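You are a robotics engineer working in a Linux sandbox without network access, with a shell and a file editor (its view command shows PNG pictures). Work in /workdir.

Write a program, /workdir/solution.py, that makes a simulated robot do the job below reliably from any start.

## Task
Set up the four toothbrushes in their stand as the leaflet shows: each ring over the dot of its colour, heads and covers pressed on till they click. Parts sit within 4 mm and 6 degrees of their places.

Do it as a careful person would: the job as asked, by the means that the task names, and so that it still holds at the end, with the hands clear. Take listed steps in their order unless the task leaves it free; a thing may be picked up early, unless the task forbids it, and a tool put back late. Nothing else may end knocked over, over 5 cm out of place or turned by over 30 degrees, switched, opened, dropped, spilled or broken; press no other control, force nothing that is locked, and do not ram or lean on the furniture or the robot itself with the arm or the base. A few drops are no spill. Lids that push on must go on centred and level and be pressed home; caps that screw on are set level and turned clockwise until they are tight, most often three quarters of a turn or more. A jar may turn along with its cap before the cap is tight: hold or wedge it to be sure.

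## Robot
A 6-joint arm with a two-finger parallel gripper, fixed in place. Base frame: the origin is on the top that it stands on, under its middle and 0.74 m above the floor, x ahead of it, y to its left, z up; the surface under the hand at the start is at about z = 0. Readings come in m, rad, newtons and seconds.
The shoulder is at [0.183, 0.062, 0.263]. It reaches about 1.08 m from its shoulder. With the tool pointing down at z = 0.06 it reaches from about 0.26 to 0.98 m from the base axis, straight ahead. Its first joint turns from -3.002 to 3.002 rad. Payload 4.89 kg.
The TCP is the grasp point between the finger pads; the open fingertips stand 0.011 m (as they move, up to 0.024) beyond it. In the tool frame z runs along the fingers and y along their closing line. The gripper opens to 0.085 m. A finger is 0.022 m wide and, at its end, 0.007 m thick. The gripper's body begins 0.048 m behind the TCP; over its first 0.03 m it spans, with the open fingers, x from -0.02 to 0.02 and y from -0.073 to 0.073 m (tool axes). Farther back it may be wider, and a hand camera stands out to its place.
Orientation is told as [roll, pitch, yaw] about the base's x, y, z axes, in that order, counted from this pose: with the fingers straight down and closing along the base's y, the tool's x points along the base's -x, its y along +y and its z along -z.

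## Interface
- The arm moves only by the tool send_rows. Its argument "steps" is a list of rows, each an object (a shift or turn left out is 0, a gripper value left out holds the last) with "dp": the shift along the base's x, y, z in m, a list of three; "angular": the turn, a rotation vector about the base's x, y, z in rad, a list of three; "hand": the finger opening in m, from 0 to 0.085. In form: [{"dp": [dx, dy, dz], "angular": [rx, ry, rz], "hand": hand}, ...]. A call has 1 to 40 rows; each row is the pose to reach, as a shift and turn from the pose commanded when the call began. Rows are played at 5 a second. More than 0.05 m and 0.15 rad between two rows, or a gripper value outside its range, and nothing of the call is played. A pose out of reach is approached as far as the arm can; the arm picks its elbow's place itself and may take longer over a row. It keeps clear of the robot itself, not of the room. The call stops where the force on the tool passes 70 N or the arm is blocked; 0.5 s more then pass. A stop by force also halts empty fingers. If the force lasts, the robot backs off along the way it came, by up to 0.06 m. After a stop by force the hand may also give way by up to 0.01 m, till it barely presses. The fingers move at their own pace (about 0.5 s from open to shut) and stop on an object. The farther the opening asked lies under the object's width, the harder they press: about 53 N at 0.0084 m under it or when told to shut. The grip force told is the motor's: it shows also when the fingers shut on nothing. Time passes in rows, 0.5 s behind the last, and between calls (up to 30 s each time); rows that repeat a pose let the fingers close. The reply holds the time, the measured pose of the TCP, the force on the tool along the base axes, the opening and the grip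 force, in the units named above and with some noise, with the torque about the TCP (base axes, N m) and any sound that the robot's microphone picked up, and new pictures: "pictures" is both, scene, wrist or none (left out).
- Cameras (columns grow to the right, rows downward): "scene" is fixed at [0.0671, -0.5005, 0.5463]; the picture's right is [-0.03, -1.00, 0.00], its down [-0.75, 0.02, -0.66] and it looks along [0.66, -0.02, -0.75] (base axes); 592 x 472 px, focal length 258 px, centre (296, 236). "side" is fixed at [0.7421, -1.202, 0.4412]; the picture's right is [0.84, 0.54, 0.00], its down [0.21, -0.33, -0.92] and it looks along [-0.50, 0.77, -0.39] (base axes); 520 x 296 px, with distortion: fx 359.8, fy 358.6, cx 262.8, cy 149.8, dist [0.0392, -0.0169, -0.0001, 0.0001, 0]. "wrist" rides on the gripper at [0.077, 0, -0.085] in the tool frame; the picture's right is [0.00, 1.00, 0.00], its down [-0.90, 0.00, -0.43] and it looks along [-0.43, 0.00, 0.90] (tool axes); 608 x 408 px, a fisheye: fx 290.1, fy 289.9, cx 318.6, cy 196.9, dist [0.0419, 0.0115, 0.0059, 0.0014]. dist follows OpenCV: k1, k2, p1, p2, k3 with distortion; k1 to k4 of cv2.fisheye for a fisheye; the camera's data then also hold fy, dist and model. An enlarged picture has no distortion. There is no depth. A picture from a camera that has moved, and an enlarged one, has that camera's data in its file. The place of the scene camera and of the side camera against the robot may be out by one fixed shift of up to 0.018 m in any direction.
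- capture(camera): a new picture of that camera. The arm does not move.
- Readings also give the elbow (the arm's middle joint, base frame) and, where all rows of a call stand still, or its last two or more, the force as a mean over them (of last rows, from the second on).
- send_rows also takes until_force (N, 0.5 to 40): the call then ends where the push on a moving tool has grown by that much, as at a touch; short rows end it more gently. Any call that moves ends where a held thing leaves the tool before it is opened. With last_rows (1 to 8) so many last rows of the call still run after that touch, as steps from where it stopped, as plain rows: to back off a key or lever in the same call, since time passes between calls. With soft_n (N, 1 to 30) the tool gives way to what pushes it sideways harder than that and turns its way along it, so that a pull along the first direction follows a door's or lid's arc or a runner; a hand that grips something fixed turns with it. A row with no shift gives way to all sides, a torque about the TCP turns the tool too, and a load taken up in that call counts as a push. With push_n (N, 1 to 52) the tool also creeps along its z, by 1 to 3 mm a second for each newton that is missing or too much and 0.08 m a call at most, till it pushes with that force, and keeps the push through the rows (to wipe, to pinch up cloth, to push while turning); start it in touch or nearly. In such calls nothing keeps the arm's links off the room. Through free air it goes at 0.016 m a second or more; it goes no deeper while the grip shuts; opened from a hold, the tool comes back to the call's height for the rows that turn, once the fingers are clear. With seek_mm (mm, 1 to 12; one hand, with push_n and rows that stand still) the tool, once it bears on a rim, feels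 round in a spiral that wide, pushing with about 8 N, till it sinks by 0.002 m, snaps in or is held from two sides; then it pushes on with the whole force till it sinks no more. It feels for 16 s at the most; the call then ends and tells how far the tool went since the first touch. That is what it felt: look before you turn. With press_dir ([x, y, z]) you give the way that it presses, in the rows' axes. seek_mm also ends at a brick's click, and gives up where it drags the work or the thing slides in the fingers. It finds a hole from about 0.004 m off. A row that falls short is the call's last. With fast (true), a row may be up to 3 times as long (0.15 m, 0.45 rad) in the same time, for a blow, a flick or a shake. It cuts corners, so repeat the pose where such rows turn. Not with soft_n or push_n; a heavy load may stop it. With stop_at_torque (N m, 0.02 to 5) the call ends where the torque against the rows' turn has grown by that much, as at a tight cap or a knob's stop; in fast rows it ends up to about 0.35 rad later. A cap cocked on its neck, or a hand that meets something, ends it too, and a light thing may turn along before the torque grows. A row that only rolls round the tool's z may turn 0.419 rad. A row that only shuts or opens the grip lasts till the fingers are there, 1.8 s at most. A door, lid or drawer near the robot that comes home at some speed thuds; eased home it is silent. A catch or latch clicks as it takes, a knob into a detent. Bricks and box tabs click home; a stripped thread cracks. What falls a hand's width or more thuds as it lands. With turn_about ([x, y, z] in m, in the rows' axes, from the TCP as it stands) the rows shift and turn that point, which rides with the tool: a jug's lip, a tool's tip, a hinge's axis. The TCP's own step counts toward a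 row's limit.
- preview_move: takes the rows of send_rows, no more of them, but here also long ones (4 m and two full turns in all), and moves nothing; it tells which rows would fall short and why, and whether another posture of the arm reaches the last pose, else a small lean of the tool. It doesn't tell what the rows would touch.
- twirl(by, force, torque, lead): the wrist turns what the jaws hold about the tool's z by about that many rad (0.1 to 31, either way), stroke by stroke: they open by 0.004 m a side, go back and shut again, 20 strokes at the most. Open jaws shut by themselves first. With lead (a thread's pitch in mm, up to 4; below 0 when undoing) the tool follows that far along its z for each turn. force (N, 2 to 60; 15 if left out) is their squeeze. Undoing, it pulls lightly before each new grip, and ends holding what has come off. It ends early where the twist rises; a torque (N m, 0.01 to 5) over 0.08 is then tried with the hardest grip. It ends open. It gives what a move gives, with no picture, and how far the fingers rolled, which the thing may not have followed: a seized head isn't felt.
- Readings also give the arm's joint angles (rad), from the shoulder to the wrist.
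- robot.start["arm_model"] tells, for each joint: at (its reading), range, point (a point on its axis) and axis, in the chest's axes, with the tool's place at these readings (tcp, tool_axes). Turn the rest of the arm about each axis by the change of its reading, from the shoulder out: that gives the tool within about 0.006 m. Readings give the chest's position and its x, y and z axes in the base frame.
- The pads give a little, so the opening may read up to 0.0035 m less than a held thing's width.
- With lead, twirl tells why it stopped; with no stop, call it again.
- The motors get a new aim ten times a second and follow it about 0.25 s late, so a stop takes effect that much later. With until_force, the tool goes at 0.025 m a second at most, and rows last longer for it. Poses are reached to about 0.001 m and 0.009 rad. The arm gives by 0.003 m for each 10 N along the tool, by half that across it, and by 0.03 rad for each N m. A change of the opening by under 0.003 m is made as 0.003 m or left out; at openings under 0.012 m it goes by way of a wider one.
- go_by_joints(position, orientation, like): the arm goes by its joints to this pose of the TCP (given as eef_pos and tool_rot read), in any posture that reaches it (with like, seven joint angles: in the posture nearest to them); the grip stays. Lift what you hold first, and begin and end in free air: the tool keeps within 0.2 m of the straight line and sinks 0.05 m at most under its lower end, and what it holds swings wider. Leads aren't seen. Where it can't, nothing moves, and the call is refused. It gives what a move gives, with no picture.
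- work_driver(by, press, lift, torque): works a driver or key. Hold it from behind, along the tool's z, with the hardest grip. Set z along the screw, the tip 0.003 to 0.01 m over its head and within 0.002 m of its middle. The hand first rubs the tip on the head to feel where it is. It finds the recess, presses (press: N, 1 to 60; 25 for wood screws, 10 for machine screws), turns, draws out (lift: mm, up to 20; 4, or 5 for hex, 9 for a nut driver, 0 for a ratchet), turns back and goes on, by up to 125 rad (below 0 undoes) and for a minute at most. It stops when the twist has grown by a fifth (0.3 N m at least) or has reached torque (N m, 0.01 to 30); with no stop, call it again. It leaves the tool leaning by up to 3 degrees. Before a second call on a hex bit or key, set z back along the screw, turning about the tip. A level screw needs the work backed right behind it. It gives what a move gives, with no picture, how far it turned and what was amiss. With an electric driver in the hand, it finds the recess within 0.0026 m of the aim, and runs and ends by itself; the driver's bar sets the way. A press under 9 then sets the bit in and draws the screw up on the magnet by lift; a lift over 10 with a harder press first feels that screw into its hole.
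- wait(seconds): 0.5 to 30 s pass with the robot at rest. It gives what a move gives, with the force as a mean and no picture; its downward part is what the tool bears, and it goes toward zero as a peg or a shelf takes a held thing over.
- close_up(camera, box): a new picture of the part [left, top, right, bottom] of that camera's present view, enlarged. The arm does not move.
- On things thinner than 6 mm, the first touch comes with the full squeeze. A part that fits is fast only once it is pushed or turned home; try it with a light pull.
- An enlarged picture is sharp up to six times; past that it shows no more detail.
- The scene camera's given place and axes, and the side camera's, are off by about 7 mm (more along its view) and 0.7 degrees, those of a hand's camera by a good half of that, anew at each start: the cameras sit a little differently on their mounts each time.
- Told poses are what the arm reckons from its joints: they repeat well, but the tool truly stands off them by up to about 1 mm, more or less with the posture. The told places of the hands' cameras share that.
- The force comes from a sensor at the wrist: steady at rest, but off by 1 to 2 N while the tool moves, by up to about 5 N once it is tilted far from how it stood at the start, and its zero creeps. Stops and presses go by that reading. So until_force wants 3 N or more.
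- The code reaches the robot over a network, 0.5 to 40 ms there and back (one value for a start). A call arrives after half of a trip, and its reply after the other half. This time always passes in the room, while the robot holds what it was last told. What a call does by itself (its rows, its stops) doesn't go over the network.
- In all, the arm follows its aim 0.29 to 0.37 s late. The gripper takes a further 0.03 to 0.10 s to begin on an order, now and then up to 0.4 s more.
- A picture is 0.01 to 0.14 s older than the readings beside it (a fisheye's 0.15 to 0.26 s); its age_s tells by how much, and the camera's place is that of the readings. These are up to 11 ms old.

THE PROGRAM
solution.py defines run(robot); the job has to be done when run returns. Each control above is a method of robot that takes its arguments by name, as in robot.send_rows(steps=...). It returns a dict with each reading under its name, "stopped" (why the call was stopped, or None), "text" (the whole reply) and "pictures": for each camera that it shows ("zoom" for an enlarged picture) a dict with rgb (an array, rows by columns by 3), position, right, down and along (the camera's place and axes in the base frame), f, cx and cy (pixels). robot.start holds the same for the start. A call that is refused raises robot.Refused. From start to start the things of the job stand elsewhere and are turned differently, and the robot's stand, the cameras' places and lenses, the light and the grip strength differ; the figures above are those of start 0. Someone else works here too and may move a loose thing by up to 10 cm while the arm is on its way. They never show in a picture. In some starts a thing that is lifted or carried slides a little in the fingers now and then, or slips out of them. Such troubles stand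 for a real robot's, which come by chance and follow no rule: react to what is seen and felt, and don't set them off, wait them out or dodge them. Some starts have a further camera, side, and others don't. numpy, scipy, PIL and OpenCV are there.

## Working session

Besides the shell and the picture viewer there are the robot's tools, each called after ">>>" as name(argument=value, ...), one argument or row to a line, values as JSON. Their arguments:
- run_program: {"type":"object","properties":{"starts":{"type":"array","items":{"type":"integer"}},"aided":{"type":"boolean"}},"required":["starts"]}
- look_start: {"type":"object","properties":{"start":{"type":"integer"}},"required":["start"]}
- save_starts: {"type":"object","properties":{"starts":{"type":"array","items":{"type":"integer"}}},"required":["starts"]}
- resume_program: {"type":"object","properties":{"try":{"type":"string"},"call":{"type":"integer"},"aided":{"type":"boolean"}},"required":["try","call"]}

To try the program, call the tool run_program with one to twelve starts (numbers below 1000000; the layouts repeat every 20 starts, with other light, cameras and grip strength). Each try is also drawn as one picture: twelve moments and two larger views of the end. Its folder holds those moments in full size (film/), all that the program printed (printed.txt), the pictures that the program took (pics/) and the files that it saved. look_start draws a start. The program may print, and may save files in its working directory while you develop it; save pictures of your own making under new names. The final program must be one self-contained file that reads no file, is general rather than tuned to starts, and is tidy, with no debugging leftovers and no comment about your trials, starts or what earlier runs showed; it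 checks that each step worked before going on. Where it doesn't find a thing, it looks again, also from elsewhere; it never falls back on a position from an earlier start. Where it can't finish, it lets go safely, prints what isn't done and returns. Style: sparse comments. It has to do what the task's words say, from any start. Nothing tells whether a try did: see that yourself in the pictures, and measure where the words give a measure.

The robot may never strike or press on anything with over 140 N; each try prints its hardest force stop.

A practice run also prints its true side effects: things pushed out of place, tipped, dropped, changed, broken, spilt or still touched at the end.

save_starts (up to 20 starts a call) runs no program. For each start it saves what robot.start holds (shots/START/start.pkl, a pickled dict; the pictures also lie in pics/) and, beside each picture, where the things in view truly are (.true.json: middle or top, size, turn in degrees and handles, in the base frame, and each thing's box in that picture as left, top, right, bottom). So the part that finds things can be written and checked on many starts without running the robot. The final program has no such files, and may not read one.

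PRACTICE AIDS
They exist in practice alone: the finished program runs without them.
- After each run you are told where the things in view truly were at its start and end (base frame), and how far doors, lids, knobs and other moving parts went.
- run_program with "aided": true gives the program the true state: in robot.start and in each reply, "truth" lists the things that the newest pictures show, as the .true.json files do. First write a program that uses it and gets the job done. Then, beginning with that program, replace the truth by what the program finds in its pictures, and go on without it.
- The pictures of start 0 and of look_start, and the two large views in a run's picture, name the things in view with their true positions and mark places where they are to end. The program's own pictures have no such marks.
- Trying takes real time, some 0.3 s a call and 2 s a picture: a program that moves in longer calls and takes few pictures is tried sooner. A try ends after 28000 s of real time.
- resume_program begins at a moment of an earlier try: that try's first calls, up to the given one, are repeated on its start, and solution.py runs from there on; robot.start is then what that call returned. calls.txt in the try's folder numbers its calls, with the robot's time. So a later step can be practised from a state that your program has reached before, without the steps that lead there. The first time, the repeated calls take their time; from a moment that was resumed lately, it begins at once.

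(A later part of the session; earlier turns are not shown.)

```bash
cd /workdir; cat src/g_find.py; sed -n 1,300p src/h_job.py
```

```text
# ---------------------------------------------------------------- finding things

def top_view(view, middle, reach, step):
    """The picture laid onto the level plane through `middle`: places, colours and which are in sight."""
    ticks = np.arange(-reach, reach, step)
    places = middle + ticks[None, :, None] * X + ticks[:, None, None] * Y
    pixels = view.project(places)
    ahead = (places - view.pose.p) @ view.pose.R[:, 2] > 0
    return places, sample(view.rgb, pixels).astype(np.float32), view.inside(pixels) & ahead


def peaks_of(score, spacing, count):
    score, found = score.copy(), []
    for _ in range(count):
        at = np.unravel_index(score.argmax(), score.shape)
        found.append(at)
        cv2.circle(score, (int(at[1]), int(at[0])), int(spacing), -1e9, -1)
    return found


def find_slabs(view, shape, count):
    """Rough places of the dark stand or of the blue trays on the wooden top, with their merit."""
    step, along = 5 * MM, view.pose.R[:, 2]
    middle = (view.pose.p + unit(along * (1, 1, 0) + 1e-9) * 0.3) * (1, 1, 0) + Z * shape.length * 0.7
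    places, rgb, seen = top_view(view, middle, 0.8, step)
    blueness = (rgb[..., 2] - rgb[..., 0]) / (rgb[..., 2] + rgb[..., 0] + 20)
    light = rgb.sum(-1) / 3
    wood = seen & (blueness < -0.12) & (light > 50)
    if wood.sum() < 500:
        return []
    if shape is STAND:
        half, own = STAND_HALF, (light < 0.72 * np.median(light[wood])) & (np.abs(blueness) < 0.15) & (light > 12)
    else:
        half, own = TRAY_HALF, (blueness > 0.04) & (light > 0.4 * np.median(light[wood]))
    own, wood = (own & seen).astype(np.float32), wood.astype(np.float32)
    ticks = np.arange(-36, 37) * step
    patch = ticks[None, :, None] * X + ticks[:, None, None] * Y
    yaws, scores = np.arange(-90, 90, 4) * DEG, []
    for yaw in yaws:
        way = Block(upright((0, 0, 0), yaw), half, 14 * MM, 0).beside(patch)
        inner, rim = ((mask / mask.sum()).astype(np.float32) for mask in (way < 0, (way > 0) & (way < 0.03)))
        scores.append(cv2.filter2D(own, -1, inner) * cv2.filter2D(1 + wood - own, -1, rim) / 2)
    best, which = np.max(scores, 0), np.argmax(scores, 0)
    return [(best[at], upright(places[at] * (1, 1, 0), yaws[which[at]])) for at in peaks_of(best, 0.12 / step, count)]


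def fit_level(shape, guess, view, reach, swing, others=(), step=2 * MM):
    """Fits the stand or a tray near the guess. Returns the pose and the share that fits."""
    poses = [guess.spun(a) for a in lattice(swing, step / 0.08, [(1,)])[:, 0]]
    pose, _ = search(shape, poses, lattice(reach, step), [view], 0.6 * step, others)
    return refine(shape, pose, [view], (0.02, 0.02, 1e-4, 1e-4, 1e-4, 0.1), others=others)


def fit_dots(guess, view, reach, swing):
    """Fits the stand's dots freely, as a camera that sits wrongly would show them."""
    ray = unit(guess.p - view.pose.p)
    poses = [guess.spun(a).shifted(ray * depth) for a in lattice(swing, 1.5 * DEG, [(1,)])[:, 0]
             for depth in np.arange(-24, 25, 8) * MM]
    pose, _ = search(STAND, poses, lattice(reach, 2 * MM), [view], 1.2 * MM)
    return refine(STAND, pose, [view], (0.02, 0.02, 0.02, 0.05, 0.05, 0.1))


def best_spin(shape, pose, views, swing):
    """A head's pose, spun within the swing to where its bristles fit best."""
    if shape is not SHAPES['head']:
        return pose
    poses = [pose.spun(a) for a in lattice(swing, 4 * DEG, [(1,)])[:, 0]]
    return search(shape, poses, lattice(MM, 0.5 * MM, pose.R.T[:2]), views, 0.3 * MM)[0]


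def fit_lying(shape, guess, views, others):
    """Fits a lying part to two views, either end first. Returns the pose and the share that fits."""
    rough, half, fits = STEM if shape is SHAPES['head'] else shape, shape.length / 2, []
    for start in (guess, guess.swung(guess.at(half), Z * np.pi)):
        along = start.R[:, 2]
        shifts = combine(lattice(0.3 * shape.length + 0.004, 1.5 * MM, [along]), lattice(0.012, MM, [np.cross(Z, along)]))
        pose, _ = search(rough, [start.swung(start.at(half), Z * a) for a in np.arange(-10, 11, 1.25) * DEG],
                         shifts, views[:1], 0.7 * MM, others)
        ray = unit(views[0].pose.p - pose.at(half))
        pitch = unit(np.cross(ray, pose.R[:, 2]))
        shifts = combine(np.arange(-8, 30)[:, None] * MM * ray, lattice(6 * MM, MM, [pose.R[:, 2]]))
        pose, _ = search(rough, [pose.swung(pose.at(half), pitch * a) for a in np.arange(-30, 31, 1.5) * DEG],
                         shifts, views, 0.6 * MM, others)
        spread = (0.01, 0.01, 0.01, 0.1, 0.1, 1e-4)
        pose, _ = refine(rough, pose, views, spread, frame=pose.R, others=others)
        shifts = combine(lattice(1.2 * MM, 0.4 * MM, pose.R.T[:2]), lattice(4 * MM, 0.4 * MM, pose.R.T[2:]))
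        fits.append(search(shape, [best_spin(shape, pose, views, np.pi)], shifts, views, 0.3 * MM, others))
    pose, _ = max(fits, key=lambda fit: fit[1])
    return refine(shape, pose, views, spread, frame=pose.R, others=others)


def see_button(pose, view):
    """The handle's pose spun so that its face is where the dark button shows; None where it does not show."""
    angles = np.arange(-180, 180) * DEG
    out = np.c_[np.cos(angles), np.sin(angles), 0 * angles]
    points = pose((13.3 * out[:, None] + np.array([89.5, 96.5, 97.5, 98.5, 105.5])[:, None] * Z) * MM)
    light = view.colours(points).sum(-1) + 10
    dark = 1 - light[:, 1:4].mean(1) / light[:, ::4].mean(1)
    seen = (out @ unit(pose.inverse()(view.pose.p) * (1, 1, 0)) > 0.42) & ~view.behind_fingers(points).any(1)
    button = np.clip((19.5 * DEG - np.abs(wrap(angles[:, None] - angles))) / (3 * DEG) + 0.5, 0, 1)[:, seen]
    gain = (button @ dark[seen]) / np.sqrt((button ** 2).sum(1) + 1e-9)
    best = gain.argmax()
    return pose.spun(angles[best]) if gain[best] > 1.1 else None


def tint(rgb):
    rgb = np.log(np.asarray(rgb, float) + 8)
    return rgb[..., ::2] - rgb[..., 1:2]


def read_dots(stand, view):
    """The stand's pose, facing the side that has blue on the left, and each hole's colour with its tint."""
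    patch = lattice(2 * MM, MM)
    tints = tint(np.median(view.colours(stand(DOTS)[:, :, None] + patch).reshape(4, -1, 3), axis=1))
    grey = tint(np.median(view.colours(stand(DOTS * (0.7, 0.65, 1)).reshape(-1, 1, 3) + patch), axis=(0, 1)))
    likeness = {name: unit(tints - grey) @ unit(tint(rgb)) for name, rgb in COLOURS.items()}
    order = max(itertools.permutations(COLOURS), key=lambda names: sum(likeness[n][i] for i, n in enumerate(names)))
    if min(likeness[n][i] for i, n in enumerate(order)) < 0.7:
        return stand, None
    dots = list(zip(order, tints))
    return (stand, dict(dots)) if order.index('blue') < 2 else (stand.spun(np.pi), dict(dots[::-1]))


def calibrate(sightings, stand):
    """The wrist camera's mount and the stand's pose from (view, pixels of the dots) seen from all round."""
    def placed(x):
        return stand.shifted(x[6:9]).spun(x[9])

    def misses(x):
        dots = placed(x)(DOTS.reshape(-1, 3))
        return np.hstack([(view.remount(x[:6]).project(dots) - pixels).ravel() / view.scale(stand.p) / MM
                          for view, pixels in sightings] + [x[:3] / 0.03, x[3:6] / 0.03])

    fit = least_squares(misses, np.zeros(10), loss='soft_l1', f_scale=0.3, x_scale=MM)
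    return fit.x[:6], placed(fit.x)


def ring_colour(pose, view, dots):
    points = outline(SHAPES['ring'], pose, view)[0]
    middle = pose.at(SHAPES['ring'].length / 2)
    radial = points - middle - ((points - middle) @ pose.R[:, 2:]) * pose.R[:, 2]
    seen = unit(np.median(tint(view.colours(points - radial + unit(radial) * 7.6 * MM)), axis=0))
    return max(dots, key=lambda name: seen @ unit(dots[name]))


def ring_blobs(view, middle, reach, colour):
    """Places that show a ring of that tint, the likeliest first."""
    places, rgb, seen = top_view(view, middle * (1, 1, 0) + Z * 0.01, reach, MM)
    along, across = np.moveaxis(tint(rgb) @ np.array([unit(colour), unit(colour)[::-1] * (1, -1)]).T, -1, 0)
    alike = np.clip(along / np.linalg.norm(colour), 0, 1.1) ** 2 * np.exp(-(across / 0.25) ** 2) * seen
    alike *= sample(view.heed, view.project(places))
    r = np.hypot(*np.mgrid[-20:21, -20:21])
    inner, outer = ((mask / mask.sum()).astype(np.float32) for mask in ((r > 4) & (r < 9), (r > 13) & (r < 20)))
    score = cv2.filter2D(alike.astype(np.float32), -1, inner - 1.2 * outer)
    return [places[at] for at in peaks_of(score, 15, 4) if score[at] > 0.15]


# ---------------------------------------------------------------- what is known of the table

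@dataclass(frozen=True)
class Kind:
    """How a part is held and put on. Heights are in m above its foot, `seat` and `gate` above the handle's.
    It passes its way in at `gate` and goes freely till it is `slack` over its seat."""
    width: float
    opening: float
    squeeze: float
    low: float
    high: float
    seat: float
    gate: float
    slack: float
    tiers: tuple
    good_fit: float = 0.52
    faced: bool = False
    clicks: bool = False
    bias: float = 0.0
    sway: float = 0.003


KINDS = {
    'handle': Kind(width=0.0267, opening=0.037, squeeze=0.018, low=0.086, high=0.112,
                   seat=0.0, gate=0.028, slack=-0.004, tiers=((0.0136, 0.113), (0.01, 0.128), (0.002, 0.147)),
                   faced=True),
    'ring': Kind(width=0.0184, opening=0.028, squeeze=0.012, low=0.0012, high=0.009,
                 seat=0.118, gate=0.127, slack=-0.004, tiers=((0.0094, 0.009),)),
    'head': Kind(width=0.013, opening=0.024, squeeze=0.0, low=0.008, high=0.023,
                 seat=0.127, gate=0.147, slack=0.014, tiers=((0.009, 0.066),), faced=True, clicks=True,
                 sway=0.015),
    'cover': Kind(width=0.0255, opening=0.040, squeeze=0.017, low=0.052, high=0.084,
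                  seat=0.112, gate=0.193, slack=0.009, tiers=((0.013, 0.086),), good_fit=0.4, clicks=True,
                  bias=0.0015),
}


class Part:
    """`pose` is where the part was last seen, `place` the hole that it stands in or over."""

    def __init__(self, name, pose, colour=None):
        self.name, self.pose, self.colour = name, pose, colour
        self.kind, self.shape = KINDS[name], SHAPES[name]
        self.place, self.fast, self.lost, self.given_up = None, False, False, False

    def __str__(self):
        return f'{self.colour} {self.name}' if self.colour else self.name

    @property
    def lying(self):
        return self.pose.tilt > 20 * DEG

    @property
    def middle(self):
        return self.pose.at(self.shape.length / 2)

    @property
    def way_out(self):
        """The shift that takes the fingers from their grip to clear above the part."""
        return max(0.04, self.shape.length - self.kind.low + 0.014) * (Z if self.lying else self.pose.R[:, 2])

    def blocks(self):
        if not self.lying:
            return [post(self.pose.at(top / 2), radius + top / 2 * self.pose.tilt, self.pose.p[2] + top)
                    for radius, top in self.kind.tiers]
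        top = max(self.pose.p[2], self.pose.at(self.shape.length)[2]) + self.shape.radius
        return [Block(upright(self.middle, self.pose.heading), (self.shape.length / 2, self.shape.radius), MM, top)]

    def box(self, pose=None, margin=0.0):
        r, length = self.shape.radius + margin, self.shape.length
        return (pose or self.pose)(list(itertools.product((-r, r), (-r, r), (-margin / 2, length + margin / 2))))


class Table:
    """The things on the table. The robot's hand and what it holds are the Job's business."""

    def __init__(self):
        self.stand, self.dots = None, None
        self.trays, self.fixtures, self.parts = [], [], []
        self.held = None

    def resting(self, but=None):
        return [part for part in self.parts if not part.lost and part is not self.held and part is not but]

    def member(self, name, place):
        return next((part for part in self.parts if part.name == name and part.place == place), None)

    def home(self, part, place):
        return self.stand @ upright(HOLES[place] + Z * part.kind.seat)

    def floors(self):
        stand = [Block(self.stand, STAND_HALF, 0.01, STAND.length)] if self.stand else []
        return stand + [Block(tray, TRAY_HALF, 0.014, TRAY_FLOOR) for tray in self.trays]

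    def floor(self, points):
        return np.max([block.top * (block.beside(points) < 0) for block in self.floors()], 0)

    def blocks(self, but=None):
        found = self.floors() + self.fixtures + [block for part in self.resting(but) for block in part.blocks()]
        found += [Block(tray, TRAY_HALF, 0.014, TRAY_RIM, TRAY_WALL) for tray in self.trays]
        if self.trays:
            found += [post(self.trays[0](slot), 0.017, CUP_TOP) for slot in BACK_ROW]
            found += [post(self.trays[1](slot), 0.003, 0.02) for slot in FRONT_ROW]
        return found

    def fence(self, trays, x):
        """Until their contents are known, trays count as tall. The leaflet stands behind them."""
        back = min([tray.p[0] for tray in trays], default=x) - TRAY_HALF[0] - 0.13
        self.fixtures = [Block(upright((back - 0.3, -0.6, 0)), (0.3, 0.3), 0.01, 0.295)]
        self.fixtures += [Block(tray, TRAY_HALF + 0.02, 0.01, 0.155) for tray in trays]

    def furnish(self, handles, heads):
        """Notes the two trays, the parts in their slots, and the tub at the end of the row."""
        self.trays = [handles, heads]
        self.fence(self.trays, 0.0)
        outward = np.sign(handles.inverse()(heads.p)[1]) * -Y
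        self.fixtures[1:] = [Block(handles @ upright(outward * 0.29 - X * 0.1), (0.16, 0.13), 0.01, 0.1)]
        self.parts = [Part(name, tray @ upright(slot)) for name, tray, row in
                      (('handle', handles, BACK_ROW), ('head', heads, FRONT_ROW), ('cover', heads, BACK_ROW))
                      for slot in row]
        for colour in self.dots:
            self.parts.append(Part('ring', handles @ upright(0.06 * X), colour))
            self.parts[-1].lost = True

    def move(self, poses):
        """The stand and the trays are now at these poses; what stood in them has gone along."""
        for part in self.resting():
            for block, pose in zip(self.floors(), poses):
                if block.beside(part.pose.p) < 0:
                    part.pose = pose @ block.place.inverse() @ part.pose
                    break
        self.stand, *self.trays = poses

    def room(self, tools, part, pose):
        """The clearance of the open hand at each of the tool poses, taken round the standing part at that pose."""
        near = [block for block in self.blocks(part) if block.top > pose.p[2] + part.kind.low - MM
                and block.beside(pose.p) < 0.2
                and (block.beside(pose.p) > 0 or block.top > pose.at(part.kind.high)[2])]
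        hand = hand_points(part.kind.opening)
        return clearance(np.array([tool(hand) for tool in tools]), near)

    def free_spots(self, near):
        """Bare places on the top, along the row of trays, the best first."""
        a, b = (tray.p for tray in self.trays)
        spots = combine(a + (b - a) * np.linspace(-0.1, 1.1, 19)[:, None], np.arange(-0.06, 0.19, 0.03)[:, None] * X)
        room = np.min([block.beside(spots) for block in self.blocks()], 0)
        order = np.argsort(0.05 * np.linalg.norm(spots - near, axis=1) - np.minimum(room, 0.08))
        return spots[order][room[order] > 0.03]


# ---------------------------------------------------------------- moving about and looking

class Scout(Table):
    def __init__(self, robot):
        super().__init__()
        self.robot, self.arm, self.in_hand = robot, Arm(robot), None

    def hull(self):
        hand = hand_points(self.arm.opening)
        return np.vstack([hand, body_points(self.held.shape, self.in_hand)]) if self.held else hand

    def others(self, but=None):
        """What may hide a thing from the camera."""
        held = [(self.held.shape, self.arm.tool @ self.in_hand)] if self.held else []
        return held + [(part.shape, part.pose) for part in self.resting(but)]

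    def route(self, goal, joints):
        """Poses from here to the goal, high enough over all that is known, turning where the arm has room."""
        arm = self.arm
        start, end = tool_angles(arm.tool.R), tool_angles(goal.R)
        swing = joints[0] - joints[5] - arm.joints[0] + arm.joints[5]
        end[0] = start[0] + swing + wrap(end[0] - start[0] - swing)
        sweep = np.abs(end - start).sum()
        hub = (arm.tool.p + goal.p) / 2
        if sweep > 0.4:
            out = (hub - arm.pivots[0]) * (1, 1, 0)
            hub = hub - out + unit(out) * np.clip(np.linalg.norm(out), 0.42, 0.7)
        line = np.vstack([np.linspace(arm.tool.p, hub, 50, endpoint=False), np.linspace(hub, goal.p, 51)])
        radius = np.linalg.norm((line[1:] - arm.pivots[0])[:, :2], axis=1)
        turns = np.clip(np.minimum(radius - 0.36, 0.76 - radius), 1e-3, 0.04)
        turns /= turns.sum()
        effort = np.maximum(np.linalg.norm(np.diff(line, axis=0), axis=1) / 0.04, turns * sweep / 0.135) + 1e-6
        table = np.c_[line, start + np.r_[0, np.cumsum(turns)][:, None] * (end - start)]
        rows = interp1d(np.r_[0, np.cumsum(effort)], table.T, fill_value='extrapolate')(
            np.linspace(0, effort.sum(), int(effort.sum()) + 2)).T
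        poses, hull = [Pose(row[:3], tool_axes(*row[3:])) for row in rows], self.hull()
        rise = rise_needed(np.array([pose(hull) for pose in poses]), self.blocks(), 0.018)
        heights = rows[:, 2] + np.maximum(rise + (0.02 if self.held else 0.011), 0)
        needed = np.pad(np.where(rise > -0.03, heights, 0), 2, 'edge')
        heights = np.maximum(heights, np.lib.stride_tricks.sliding_window_view(needed, 5).max(1))
        heights = np.minimum(np.maximum.accumulate(heights), np.maximum.accumulate(heights[::-1])[::-1])
        poses = [Pose([*pose.p[:2], z], pose.R) for pose, z in zip(poses, heights)]
        return poses[:1] * (2 if heights[0] > arm.tool.p[2] + 0.002 else 0) + poses[1:] + [poses[-1], goal]

    def travel(self, goal):
        if apart(goal, self.arm.tool) < 0.006 and self.arm.follow([goal], hold=0):
            return
        joints = self.arm.solve(goal)
        if joints is None or not any(self.arm.follow(self.route(goal, joints), step=0.045, hold=1) for _ in range(3)):
            raise Trouble('the arm could not get there')

    def go_up(self):
        """Straight up, over anything that may stand where it is not known to."""
        rise = 0.215 - self.arm.tool(self.hull())[:, 2].min()
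        if rise > 0:
            self.arm.follow([self.arm.tool.shifted(Z * rise)], hold=0)

    def look_at(self, point, distance, yaw, lean=15 * DEG):
        """Points the wrist camera at the place, from as near that direction as the arm allows."""
        if not self.held:
            self.arm.opening = 0.085
        choices = itertools.product(np.arange(-6, 6) * np.pi / 6, (0, -0.4, 0.3, -0.7), (0, 0.05, 0.12))
        hull, blocks = self.hull(), self.blocks()
        for off, tip, back in sorted(choices, key=lambda c: abs(c[0]) + 3 * abs(c[1]) + 20 * c[2]):
            axes = tool_axes(yaw + off, lean + tip)
            eye = Pose((0, 0, 0), axes) @ self.arm.eye_in_tool
            goal = Pose(point - (distance + back) * eye.R @ unit(np.array([0, -0.15, 1])) - eye.p, axes)
            if clearance(goal(hull), blocks) > 0.015 and self.arm.reaches(goal):
                return self.travel(goal)
        raise Trouble('the arm could not look there')

    def overview(self, point, yaw=0.0, enlarged=None):
        """A picture from over the place or, where the arm cannot get there, from where it is."""
        with suppress(Trouble):
            self.look_at(point, 0.32, yaw)
        return self.arm.picture(enlarged)

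    def fixed_views(self):
        return [View(self.robot.capture(camera=name)['pictures'][name])
                for name in ('scene', 'side') if name in self.robot.start['pictures']]

    def guesses(self, shape):
        """Rough places of the stand or the trays: first from the start's picture, then from new ones."""
        for _, pose in find_slabs(View(self.robot.start['pictures']['scene']), shape, 1 if shape is STAND else 2):
            yield pose
        for views in (lambda: [self.arm.picture()], self.fixed_views):
            found = sorted((slab for view in views() for slab in find_slabs(view, shape, 3)), key=lambda s: -s[0])
            yield from (pose for merit, pose in found if merit > 0.45 and self.arm.within_reach(pose.p))

    def survey(self):
        scene = View(self.robot.start['pictures']['scene'])
        self.fence([pose for _, pose in find_slabs(scene, TRAY, 2)], self.arm.tool.p[0])
        self.find_stand()
        self.calibrate()
        self.furnish(*self.find_trays())
        self.find_rings()

    def find_stand(self):
        for guess in self.guesses(STAND):
            view = self.overview(guess.at(STAND.length), self.arm.easy_yaw(guess.p))
            fits = [fit_dots(start, view, 0.024, 6 * DEG) for start in [guess] + [s for _, s in find_slabs(view, STAND, 1)]]
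            pose, share = max(fits, key=lambda fit: fit[1])
            pose, dots = read_dots(pose, view)
            if share > 0.45 and dots:
                self.stand, self.dots = upright(pose.p * (1, 1, 0), pose.yaw), dots
                return
        raise Trouble('the stand was not found')

    def calibrate(self):
        """Looks at the stand's dots from several sides to learn how the wrist camera really sits."""
        arm, sightings = self.arm, []
        middle = arm.easy_yaw(self.stand.p)
        for off, lean, distance in ((0, 0, 0.2), (100, 5, 0.24), (50, 40, 0.26), (-50, -15, 0.29), (-110, 20, 0.26)):
            self.look_at(self.stand.at(STAND.length), distance, middle + off * DEG, lean * DEG)
            view = arm.picture(self.stand(DOTS.reshape(-1, 3) * (1.5, 1.25, 1)))
            pose, share = fit_dots(self.stand, view, 0.02, 3 * DEG)
            if share < 0.5:
                raise Trouble('the stand did not stay in place')
            sightings.append((view, view.project(pose(DOTS.reshape(-1, 3)))))
            arm.mount, self.stand = calibrate(sightings, self.stand)

    def fit_slab(self, shape, guess, view):
        """The stand or a tray at or near the guess, or None."""
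        starts = [pose.spun(np.pi * (np.cos(pose.yaw - guess.yaw) < 0)).shifted(Z * guess.p[2])
                  for _, pose in find_slabs(view, shape, 2) if np.linalg.norm(pose.p - guess.p) < 0.14]
        pose, share = max((fit_level(shape, start, view, 0.02, 4.5 * DEG) for start in [guess] + starts),
                          key=lambda fit: fit[1])
        return pose if share > 0.25 else None

    def find_trays(self):
        found = {}
        for guess in self.guesses(TRAY):
            if any(np.linalg.norm(guess.p - tray.p) < 0.12 for tray in found.values()):
                continue
            tray = self.fit_slab(TRAY, guess, self.overview(guess.p))
            if not tray:
                continue
            view = self.arm.picture(tray(np.vstack(TRAY.lines)))
            tray, _ = fit_level(TRAY, tray, view, 0.003, 1.2 * DEG, step=0.5 * MM)
            scores = [(sum(search(SHAPES[name], [side @ upright(slot)], lattice(2 * MM, MM), [view], MM)[1] for slot in row),
                       name, side) for name, row in (('handle', BACK_ROW), ('head', FRONT_ROW))
                      for side in (tray, tray.spun(np.pi))]
            _, name, side = max(scores, key=lambda score: score[0])
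            found[name] = side
            if len(found) == 2:
                return found['handle'], found['head']
        raise Trouble('the two trays were not found')
```

```bash
cd /workdir; sed -n 300,820p src/h_job.py
```

```text
    def review(self):
        """Looks whether the stand or a tray has been moved."""
        poses = []
        for shape, old in zip((STAND, TRAY, TRAY), (self.stand, *self.trays)):
            new = self.fit_slab(shape, old, self.overview(old.at(shape.length)))
            poses.append(new if new and apart(new, old) > 0.004 else old)
        self.move(poses)

    def find_rings(self):
        rings = [part for part in self.parts if part.name == 'ring']
        middle = rings[0].pose.p
        views = self.loose_things(middle, 0.16)
        for ring in rings:
            for pose in self.candidates(ring, views, middle, lying=False)[:1]:
                ring.pose, ring.lost = pose, False

    def loose_things(self, middle, reach):
        """Two views of the place, in which the fingers and what is accounted for do not count."""
        views = []
        for side in sorted((1, -1), key=lambda side: side * (middle - self.arm.tool.p)[1]):
            view = self.overview(middle + side * 0.07 * Y, enlarged=middle + lattice(reach, reach))
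            hand = hand_points(view.opening)
            for finger in (1, -1):
                view.overlook(view.tool(hand[(finger * hand[:, 1] > 0.03) & (hand[:, 2] > -0.06) & (hand[:, 0] < 0.03)]))
            for part in self.resting():
                view.overlook(body_points(part.shape, part.pose))
            for dot in self.stand(np.vstack([DOTS, SIDE_DOTS]).reshape(-1, 3)):
                view.overlook(dot + lattice(3 * MM, 3 * MM, np.eye(3)))
            views.append(view)
        return views

    def candidates(self, part, views, middle, lying):
        """Poses in which the pictures may show the part, standing or lying, the likeliest first."""
        shape = STEM if part.name == 'head' else part.shape
        if part.name == 'ring':
            spots = [blob for view in views for blob in ring_blobs(view, middle, 0.2, self.dots[part.colour])]
            reach, step = 0.012, MM
        else:
            spots, reach, step = middle + lattice(0.1, 0.05), 0.025, (2 if lying else 1) * MM
        poses = [upright((0, 0, 0), yaw) @ laid(shape) for yaw in np.arange(40) * 4.5 * DEG] if lying else [Pose()]
        found = []
        for spot in np.reshape(spots, (-1, 3)) * (1, 1, 0):
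            shifts = lattice(reach, step)
            shifts[:, 2] = self.floor(spot + shifts)
            found.append(search(shape, [pose.shifted(spot) for pose in poses], shifts, views, 0.6 * step))
        fits = [refine(shape, pose, views, (0.01, 0.01, 1e-4, 0.003, 0.003, 0.1 if lying else 1e-4))
                for pose, _ in sorted(found, key=lambda fit: -fit[1])[:5]]
        return [pose for pose, share in sorted(fits, key=lambda fit: -fit[1]) if share > 0.2]

    def search_for(self, part, place):
        """Looks for a lost part: on the brush, where it was, and then farther and farther round."""
        last = part.pose
        self.go_up()
        if np.linalg.norm((last.p - self.home(part, place).p)[:2]) < 0.02:
            if self.examine(part, self.home(part, place), place):
                return
        elif self.examine(part, upright([*last.p[:2], self.floor(last.p)], last.yaw)):
            return
        spots = last.p * (1, 1, 0) + lattice(0.4, 0.2)
        for spot in sorted(spots, key=lambda spot: np.linalg.norm(spot - last.p)):
            if not self.arm.within_reach(spot) or self.fixtures[0].beside(spot) < 0:
                continue
            views = self.loose_things(spot, 0.14)
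            for lying in (False, True):
                if any(self.examine(part, pose) for pose in self.candidates(part, views, spot, lying)[:2]):
                    return
        part.pose, part.place, part.fast = last, None, False
        raise Missing('it was not found')

    def examine(self, part, pose, place=None):
        """Looks from two sides whether the lost part is at that pose."""
        part.pose, part.place, part.lost = pose, place, False
        with suppress(Trouble):
            if self.locate_lying(part) if part.lying else all(self.locate(part, side) for side in (0.5, -1.2)):
                part.fast = part.fast and place is not None
                return True
        part.lost = True
        self.go_up()
        return False

    def locate(self, part, yaw=None):
        """Looks closely at a standing part, from here or from that side; corrects its pose if it is there."""
        if yaw is not None:
            self.look_at(part.middle, 0.22, yaw, -10 * DEG)
        view = self.arm.picture(part.box(margin=0.008))
        others, start, fits = self.others(part), upright(part.pose.p, part.pose.yaw), []
        shifts, sway = lattice(8 * MM, 0.7 * MM), part.kind.sway
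        spread = [0.01, 0.01, 1e-4, sway, sway, 0.3 if part.kind.faced else 1e-4]
        if part.place is not None and part.name != 'handle':
            start.p[:2] = self.member('handle', part.place).pose.p[:2]
            shifts = combine(lattice(1.4 * MM, 0.7 * MM), lattice(9 * MM, MM, [Z]))
            spread[:3] = 0.0005, 0.0005, 0.01
        trials = [([start], shifts, spread, 1.0)]
        if part.name == 'head':
            trials.append(([start.spun(a) for a in np.arange(-180, 180, 8) * DEG], shifts, spread, 1.0))
        if part.place is None and part.name != 'ring':
            trials.append(([start.swung(start.p, lean) for lean in lattice(12 * DEG, 1.5 * DEG)],
                           lattice(4 * MM, 0.7 * MM), [*spread[:3], 0.03, 0.03, spread[5]], 0.8))
        for poses, shifts, spread, trust in trials:
            pose, _ = search(part.shape, poses, shifts, [view], 0.5 * MM, others)
            pose, share = refine(part.shape, best_spin(part.shape, pose, [view], 16 * DEG), [view], spread,
                                 Pose(start.p, pose.R), others=others)
            fits.append((pose, share * trust))
            if share > part.kind.good_fit:
                break
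        pose, share = max(fits, key=lambda fit: fit[1])
        if share < 0.65 * part.kind.good_fit or part.colour and ring_colour(pose, view, self.dots) != part.colour:
            return False
        pose = part.name == 'handle' and see_button(pose, view) or pose
        part.pose = pose if pose.tilt > 2 * DEG else upright(pose.p, pose.yaw)
        return True

    def locate_lying(self, part):
        views = []
        for side in (1, -1):
            self.look_at(part.middle, 0.24, part.pose.heading + side * 1.0, -10 * DEG)
            views.append(self.arm.picture(part.box(margin=0.02)))
        pose, share = fit_lying(part.shape, part.pose, views, self.others(part))
        if share < 0.65 * part.kind.good_fit or part.colour and ring_colour(pose, views[0], self.dots) != part.colour:
            return False
        part.pose = pose
        return True

    def confirm(self, part):
        """Makes sure that the part is where it should be, if need be from another side."""
        if part.lying:
            part.lost = not self.locate_lying(part)
        else:
            part.lost = not (self.locate(part) or self.locate(part, tool_angles(self.arm.tool.R)[0] + 1))
        if part.lost:
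            raise Trouble('it is not where it was')


# ---------------------------------------------------------------- the job

class Job(Scout):

    # taking a part

    def plan_grip(self, part, goal):
        """The best way to hold a standing part, as the tool's pose in the part's frame."""
        kind, tip = part.kind, finger_tip(part.kind.width)
        line = np.linspace(kind.low, kind.high, 12)[:, None] * Z
        grips, costs = [], []
        for azimuth, lean, offset in itertools.product(np.arange(24) * 15 * DEG, np.radians([0, 12, -12, 22, -22, 32, -32]),
                                                       np.arange(-12, 13, 3) * MM):
            axes = tool_axes(azimuth, lean)
            end = turn(Z * azimuth)[:, 0] * offset + Z * (kind.low + 0.011 * abs(np.sin(lean)))
            grip = Pose(end - axes[:, 2] * tip, axes)
            x, _, z = grip.inverse()(line).T
            touch = (np.abs(x) < 0.0085) & (z < tip + 1e-6) & (z > tip - 0.036)
            on_button = part.name == 'handle' and abs(np.sin(azimuth)) > 0.75
            if touch.mean() > 0.55 and not on_button:
                grips.append(grip)
                costs.append(abs(lean) * 6 + 4 * (1 - touch.mean()) + 250 * abs(x[touch].mean())
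                             + (2 if kind.faced else 0.3) * np.cos(azimuth))
        room = self.room([part.pose @ grip for grip in grips], part, part.pose)
        if kind.faced:
            room = np.minimum(room, self.room([goal @ grip for grip in grips], part, goal))
        for i in np.argsort(np.array(costs) + (np.maximum(0.008 - room, 0) / 0.0025) ** 2):
            tool = part.pose @ grips[i]
            there = [goal.shifted(Z * z) @ grips[i] for z in (0, 0.06)] if kind.faced else []
            if room[i] > 0.5 * MM and self.arm.reaches(*there, tool.shifted(part.way_out), tool):
                return grips[i]
        raise Trouble('there is no way to take hold of it')

    def hover(self, part, tool):
        self.arm.opening = part.kind.opening
        self.travel(tool.shifted(part.way_out))

    def grasp(self, part, tool):
        arm = self.arm
        self.hover(part, tool)
        if not arm.follow([tool], step=0.005, hold=1, until_force=5):
            raise Trouble('the fingers met something on the way down')
        arm.grip(part.kind.squeeze)
        if abs(arm.width - part.kind.width) > 0.003:
            arm.grip(part.kind.opening)
            raise Trouble('the fingers did not close on it')
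        self.held, self.in_hand = part, arm.tool.inverse() @ part.pose
        self.in_hand.p[1] = 0

    def pick(self, part, goal):
        for _ in range(3):
            grip, before = self.plan_grip(part, goal), part.pose
            self.hover(part, part.pose @ grip)
            self.confirm(part)
            if apart(part.pose, before) < 0.003:
                break
        self.grasp(part, part.pose @ grip)

    def see_held(self, view):
        """Measures how the part now sits in the fingers; tells by how much it has moved, if that shows."""
        part, tool = self.held, self.arm.tool
        before = tool @ self.in_hand
        frame = np.array([np.cross(tool.R[:, 1], before.R[:, 2]), tool.R[:, 1], before.R[:, 2]]).T
        spread = (0.002, 0.001, 0.002, 0.01, 0.02, 0.2 if part.kind.faced else 1e-4)
        across = lattice(1.5 * MM, 0.5 * MM, frame.T[1:2])
        fits = []
        for tilt, reach, slide in ((0, 2, 0), (0, 4, 14), *((tilt, 3, 8) for tilt in (3, -3, 7, -7, 12, -12))):
            shifts = combine(across, lattice(reach * MM, 0.6 * MM, frame.T[:1]), lattice(slide * MM, 2 * MM, frame.T[2:]))
            pose, _ = search(part.shape, [before.swung(tool.at(0.012), tool.R[:, 1] * tilt * DEG)], shifts, [view], 0.5 * MM)
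            fits.append(refine(part.shape, best_spin(part.shape, pose, [view], 48 * DEG), [view], spread, frame=frame))
            if fits[-1][1] > part.kind.good_fit:
                break
        pose, share = max(fits, key=lambda fit: fit[1])
        if share < 0.65 * part.kind.good_fit:
            return None
        pose = part.name == 'handle' and see_button(pose, view) or pose
        self.in_hand = tool.inverse() @ pose
        return apart(pose, before)

    def release(self):
        arm, part, held = self.arm, self.held, self.arm.tool @ self.in_hand
        part.pose, self.held = held, None
        if not part.lying:
            part.pose = upright(held.p, held.yaw)
            if part.place is None:
                part.pose.p[2] = self.floor(held.p)
            elif part.fast or not part.kind.clicks:
                part.pose.p[2] = self.home(part, part.place).p[2]
        arm.grip(part.kind.opening)
        arm.follow([arm.tool.shifted(part.way_out)], step=0.02, hold=1)

    # standing up what has fallen

    def links_clear(self, tool):
        """Whether the arm can lean the tool like that with its wrist clear of everything."""
        joints = self.arm.solve(tool)
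        if joints is None or not self.arm.reaches(tool.shifted(0.2 * Z), tool):
            return False
        pivots = self.arm.chain(joints)[2]
        links = np.linspace(pivots[2:5], pivots[3:6], 8).reshape(-1, 3)
        return links[:, 2].min() > 0.07 and clearance(links, self.blocks()) > 0.058

    def plan_rescue(self, part):
        """A grip on a lying part, and whether it leaves the hand over the top once the part is upright."""
        kind, pose, tip = part.kind, part.pose, finger_tip(part.kind.width)
        hand, closed = hand_points(kind.opening), hand_points(kind.width)
        heights = np.linspace(min(0.01, kind.high / 3), min(0.075, kind.high - MM), 7)
        tools, costs, stands = [], [], []
        for lean, roll, side, height, depth in itertools.product(
                np.radians([-40, -20, 0, 12, 22, 30, 38, 46, 56]), np.radians([0, 12, -12, 24, -24]), (1, -1),
                heights, np.minimum([0.011, 0.007, 0.004], part.shape.radius - 2 * MM)):
            level = tool_axes(pose.heading + np.pi * (side < 0), side * lean)
            axes = turn(pose.R[:, 2] * roll) @ level
            corner = pose.at(height) + depth * unit(axes[:, 2] - axes[:, 2] @ pose.R[:, 2] * pose.R[:, 2])
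            tools.append(Pose(corner - axes @ (-np.sign(side * lean) * 0.011, 0, tip), axes))
            drop = max(0.0, 2 * MM - pose.inverse()(tools[-1](closed))[:, 2].min())
            stands.append(lean > 0.3 and drop < 0.012)
            costs.append(2 * abs(roll) + abs(lean - 0.7) - 300 * depth + 20 * abs(height - part.shape.length / 2)
                         + (drop / MM if stands[-1] else 25))
        points = np.array([tool(hand) for tool in tools])
        near = [block for block in self.blocks(part) if block.beside(part.middle) < 0.3]
        walls = [block for block in near if block.top > self.floor(part.middle) + MM]
        room = np.minimum(clearance(points, walls), clearance(pose.inverse()(points), Part(part.name, Pose()).blocks()))
        above = points[..., 2] - self.floor(points)
        room[(above.min(1) < MM) | (above[:, hand[:, 2] < -0.04].min(1) < 0.01)] = 0
        for i in np.argsort(costs + (np.maximum(0.005 - room, 0) / 0.0015) ** 2):
            if room[i] > 0.5 * MM and self.links_clear(tools[i]):
                return tools[i], stands[i]
        raise Trouble('there is no way to take hold of it')

    def stand_up(self, part):
        """Where the hand has no room to stand a lying part up at once, it first lays it down elsewhere."""
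        for _ in range(3):
            tool, stands = self.plan_rescue(part)
            self.go_up()
            self.travel(tool.shifted(0.2 * Z))
            self.grasp(part, tool)
            self.park(stands)
            if stands:
                return
            self.confirm(part)
        raise Trouble('it could not be stood up')

    def parking(self, spot, yaw, stands):
        """The tool's pose that has the held part standing or lying on the spot."""
        part, fingers = self.held, self.in_hand.R[2]
        rest = Pose() if stands else laid(part.shape).spun(-np.arctan2(fingers[1], fingers[0]))
        tool = upright(spot, yaw) @ rest @ self.in_hand.inverse()
        return tool.shifted(Z * max(0.0, MM - tool(hand_points(part.kind.width))[:, 2].min()))

    def park(self, stands=True):
        """Puts the held part on a bare spot and lets go of it."""
        arm, part = self.arm, self.held
        self.go_up()
        hull = np.vstack([hand_points(part.kind.opening), body_points(part.shape, self.in_hand)])
        blocks = self.blocks()
        yaws = sorted(np.arange(12) * np.pi / 6, key=lambda a: apart(self.parking(X, a, stands), Pose(X, arm.tool.R)))
        for spot, yaw in itertools.product(self.free_spots(arm.tool.p), yaws):
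            tool = self.parking(spot, yaw, stands)
            if clearance(tool(hull), blocks) > 0.015 and self.links_clear(tool):
                break
        else:
            raise Trouble('there is no room to put it down')
        self.travel(tool.shifted(0.2 * Z))
        arm.follow([tool.shifted(0.03 * Z)])
        if stands:
            self.see_held(arm.picture(part.box(arm.tool @ self.in_hand)))
        tool = self.parking(spot, yaw, stands)
        arm.follow([tool.shifted(0.012 * Z)])
        arm.follow([tool.shifted(-0.004 * Z)], step=0.002, until_force=3)
        part.place = None
        self.release()
        self.go_up()

    # putting a part on

    def best_turn(self, part, goal):
        """How far the goal must turn for the hand's sake; a round part goes on with the camera in front."""
        spins = np.arange(-18, 18) * 10 * DEG
        tools = [goal.spun(a) @ self.in_hand.inverse() for a in spins]
        room = self.room(tools, part, goal)
        if part.kind.faced:
            costs = np.abs(spins) + 10 * (room < 2 * MM)
        else:
            facing = np.cos([tool_angles(tool.R)[0] - self.stand.yaw for tool in tools])
            costs = (np.maximum(0.012 - room, 0) / 0.003) ** 2 + facing
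        for i in np.argsort(costs):
            if self.arm.reaches(tools[i].shifted(Z * (part.kind.gate - part.kind.seat + 0.03)), tools[i]):
                return spins[i]
        raise Trouble('its place is out of reach')

    def see_target(self, part, place, view):
        """Where the part's way in truly is, as a shift from where it should be."""
        if part.name == 'handle':
            pose, share = fit_level(STAND, self.stand, view, 0.006, 1.5 * DEG, self.others())
            if share < 0.4:
                raise Trouble('the stand is not where it was')
            return (pose(HOLES[place]) - self.stand(HOLES[place])) * (1, 1, 0)
        below = self.member('head' if part.name == 'cover' else 'handle', place)
        others, start = self.others(below), self.home(below, place)
        start = upright([*below.pose.p[:2], start.p[2]], below.pose.yaw)
        pose, _ = search(below.shape, [start], lattice(4 * MM, 0.5 * MM), [view], 0.4 * MM, others)
        spread = (0.002, 0.002, 1e-4, below.kind.sway, below.kind.sway, 0.05)
        pose, share = refine(below.shape, pose, [view], spread, others=others)
        if share < 0.6 * below.kind.good_fit:
            raise Trouble('the brush is not where it was')
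        return (pose.at(part.kind.gate - below.kind.seat) - self.stand(HOLES[place])) * (1, 1, 0)

    def carry(self, part, place):
        """Brings the part over its place and measures both. Returns the pose that it is to take."""
        arm, kind, home = self.arm, part.kind, self.home(part, place)
        goal = home.spun(self.best_turn(part, home))
        for higher in (0, 0.006, 0.012, 0.003):
            self.travel(goal.shifted(Z * (kind.gate - kind.seat + 0.028 + higher)) @ self.in_hand.inverse())
            if arm.width < kind.width - 0.004:
                raise Dropped('it slipped out of the fingers')
            below = self.stand(DOTS[place]) if part.name == 'handle' else part.box(goal.shifted(-0.015 * Z))
            view = arm.picture(np.vstack([part.box(arm.tool @ self.in_hand), below]))
            moved = self.see_held(view)
            off = self.see_target(part, place, view)
            if moved is not None and moved < 0.003:
                break
            if kind.faced:
                goal = home.spun(self.best_turn(part, home))
        return goal.shifted(off)

    def height(self, goal):
        return (self.arm.tool @ self.in_hand).p[2] - goal.p[2]

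    def enter(self, part, goal):
        """Lowers the part through its way in; tells whether it went. A cover keeps off the bristles at first."""
        arm, kind = self.arm, part.kind
        bias = self.stand.R[:, 0] * kind.bias
        above = goal.shifted(bias + Z * (kind.gate - kind.seat + 2 * MM)) @ self.in_hand.inverse()
        arm.follow([above], step=0.02, hold=1)
        arm.settle(above, self.in_hand.p)
        free = arm.force[2]
        arm.shift(-6 * MM * Z)
        if arm.force[2] - free < 3:
            arm.follow([arm.tool.shifted(Z * (kind.slack - self.height(goal)) - bias)], step=0.003, hold=1, until_force=5)
            if self.height(goal) < max(kind.slack, -0.002) + 0.0045:
                return True
        arm.follow([above], step=0.02, hold=0)
        return False

    def put(self, part, place):
        """Where the part meets an edge, the robot looks again and feels round for the way in."""
        circle = np.array([(np.cos(a), np.sin(a), 0) for a in np.arange(6) * np.pi / 3]) * MM
        part.place = None
        self.arm.follow([self.arm.tool.shifted(part.way_out)], step=0.015, hold=1)
        for offsets in ([0], [0, *circle], [0, *2 * circle]):
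            goal = self.carry(part, place)
            if any(self.enter(part, goal.shifted(off)) for off in offsets):
                part.place = place
                return
        raise Trouble('it would not go in')

    def twist(self, angle):
        """Turns the held part about its axis, as far towards that angle as the hand can follow."""
        part, held = self.held, self.arm.tool @ self.in_hand
        tools = [held.spun(a) @ self.in_hand.inverse() for a in np.linspace(0, angle, int(abs(angle) / 0.1) + 2)[1:]]
        free = [room > MM and self.arm.solve(tool) is not None for tool, room in zip(tools, self.room(tools, part, held))]
        tools = tools[:(free + [False]).index(False)]
        if tools:
            self.arm.follow(tools, hold=1)

    def face(self, part):
        """Turns the part on its place to face the front; tells whether it does."""
        for _ in range(3):
            self.see_held(self.arm.picture(part.box(self.arm.tool @ self.in_hand)))
            angle = wrap(self.stand.yaw - (self.arm.tool @ self.in_hand).yaw)
            if abs(angle) > DEG:
                self.twist(angle)
            if abs(angle) < 3 * DEG:
                return True
        return False

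    def press(self, part):
        arm, home = self.arm, self.home(part, part.place)
        free, clicks = arm.force[2], arm.clicks
        while arm.force[2] - free < (10 if arm.clicks > clicks else 52) and self.height(home) > -0.007:
            arm.shift(-4 * MM * Z)
        part.fast = arm.clicks > clicks
        arm.send([Pose([*arm.aim.p[:2], arm.tool.p[2]], arm.aim.R)] * 2)

    # checking

    def misturns(self, place):
        """How far the handle, and the head once it is fast, face away from the front."""
        parts = [self.member(name, place) for name in ('handle', 'head')]
        return [wrap(part.pose.yaw - self.stand.yaw) for part in parts if part and part.fast == part.kind.clicks]

    def check_handle(self, place):
        """Measures the handle anew; a head that is fast has turned with it."""
        handle, head = self.member('handle', place), self.member('head', place)
        before = handle.pose.yaw
        if self.locate(handle) and head and head.fast:
            head.pose = head.pose.spun(handle.pose.yaw - before)

    def sits_right(self, part):
        if part.lost or part.place is None or part is self.held or part.fast != part.kind.clicks:
            return False
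        straight = part.name == 'ring' or abs(np.mean(self.misturns(part.place))) < 3 * DEG
        return straight and np.linalg.norm(part.pose.p - self.home(part, part.place).p) < 3.5 * MM

    # the whole

    def choose(self, name, place):
        colour = list(self.dots)[place]
        free = [part for part in self.parts
                if part.name == name and part.place is None and part.colour in (None, colour) and not part.given_up]
        return self.member(name, place) or min(free, default=None, key=lambda part: (
            not (part.lost or part.lying), np.linalg.norm(part.pose.p - self.stand.p)))

    def fit_on(self, part, place):
        if part.lost:
            self.search_for(part, place)
        elif part.lying:
            self.confirm(part)
        if part.lying:
            self.stand_up(part)
        self.pick(part, self.home(part, place))
        if part.fast:
            self.twist(-np.mean(self.misturns(place)))
        else:
            if part.place is None or part.name == 'ring':
                self.put(part, place)
            if (not part.kind.faced or self.face(part)) and part.kind.clicks:
                self.press(part)
        self.release()
        if part.name != 'handle':
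            self.check_handle(place)
        self.confirm(part)

    def let_go(self, trouble):
        """Leaves the hand empty and high."""
        part = self.held
        if part and isinstance(trouble, Dropped):
            part.pose, part.lost, self.held = self.arm.tool @ self.in_hand, True, None
            self.arm.grip(part.kind.opening)
        elif part and part.place is not None:
            self.release()
        self.go_up()
        self.review()
        if self.held:
            self.park()

    def install(self, part, place):
        """Works on one part of one brush till it sits right. Returns what is still wrong, if anything."""
        trouble, searches = None, 0
        for _ in range(6):
            try:
                if trouble:
                    self.let_go(trouble)
                trouble = None
                if not self.sits_right(part):
                    self.fit_on(part, place)
                if self.sits_right(part):
                    return None
            except Trouble as error:
                trouble, searches = error, searches + isinstance(error, Missing)
                if searches == 2:
                    break
        if trouble:
            with suppress(Trouble):
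                self.let_go(trouble)
        part.given_up = True
        return trouble or 'it does not sit right'

    def work(self):
        self.survey()
        undone = {}
        for name, (place, colour) in itertools.product(KINDS, enumerate(self.dots)):
            if colour in undone:
                continue
            part = self.choose(name, place)
            if wrong := self.install(part, place) if part else 'there is none left':
                undone[colour] = f'its {name} and what follows are not done: {wrong}'
        self.go_up()
        for colour, wrong in undone.items():
            print(f'The {colour} brush: {wrong}.')


def run(robot):
    Job(robot).work()
```

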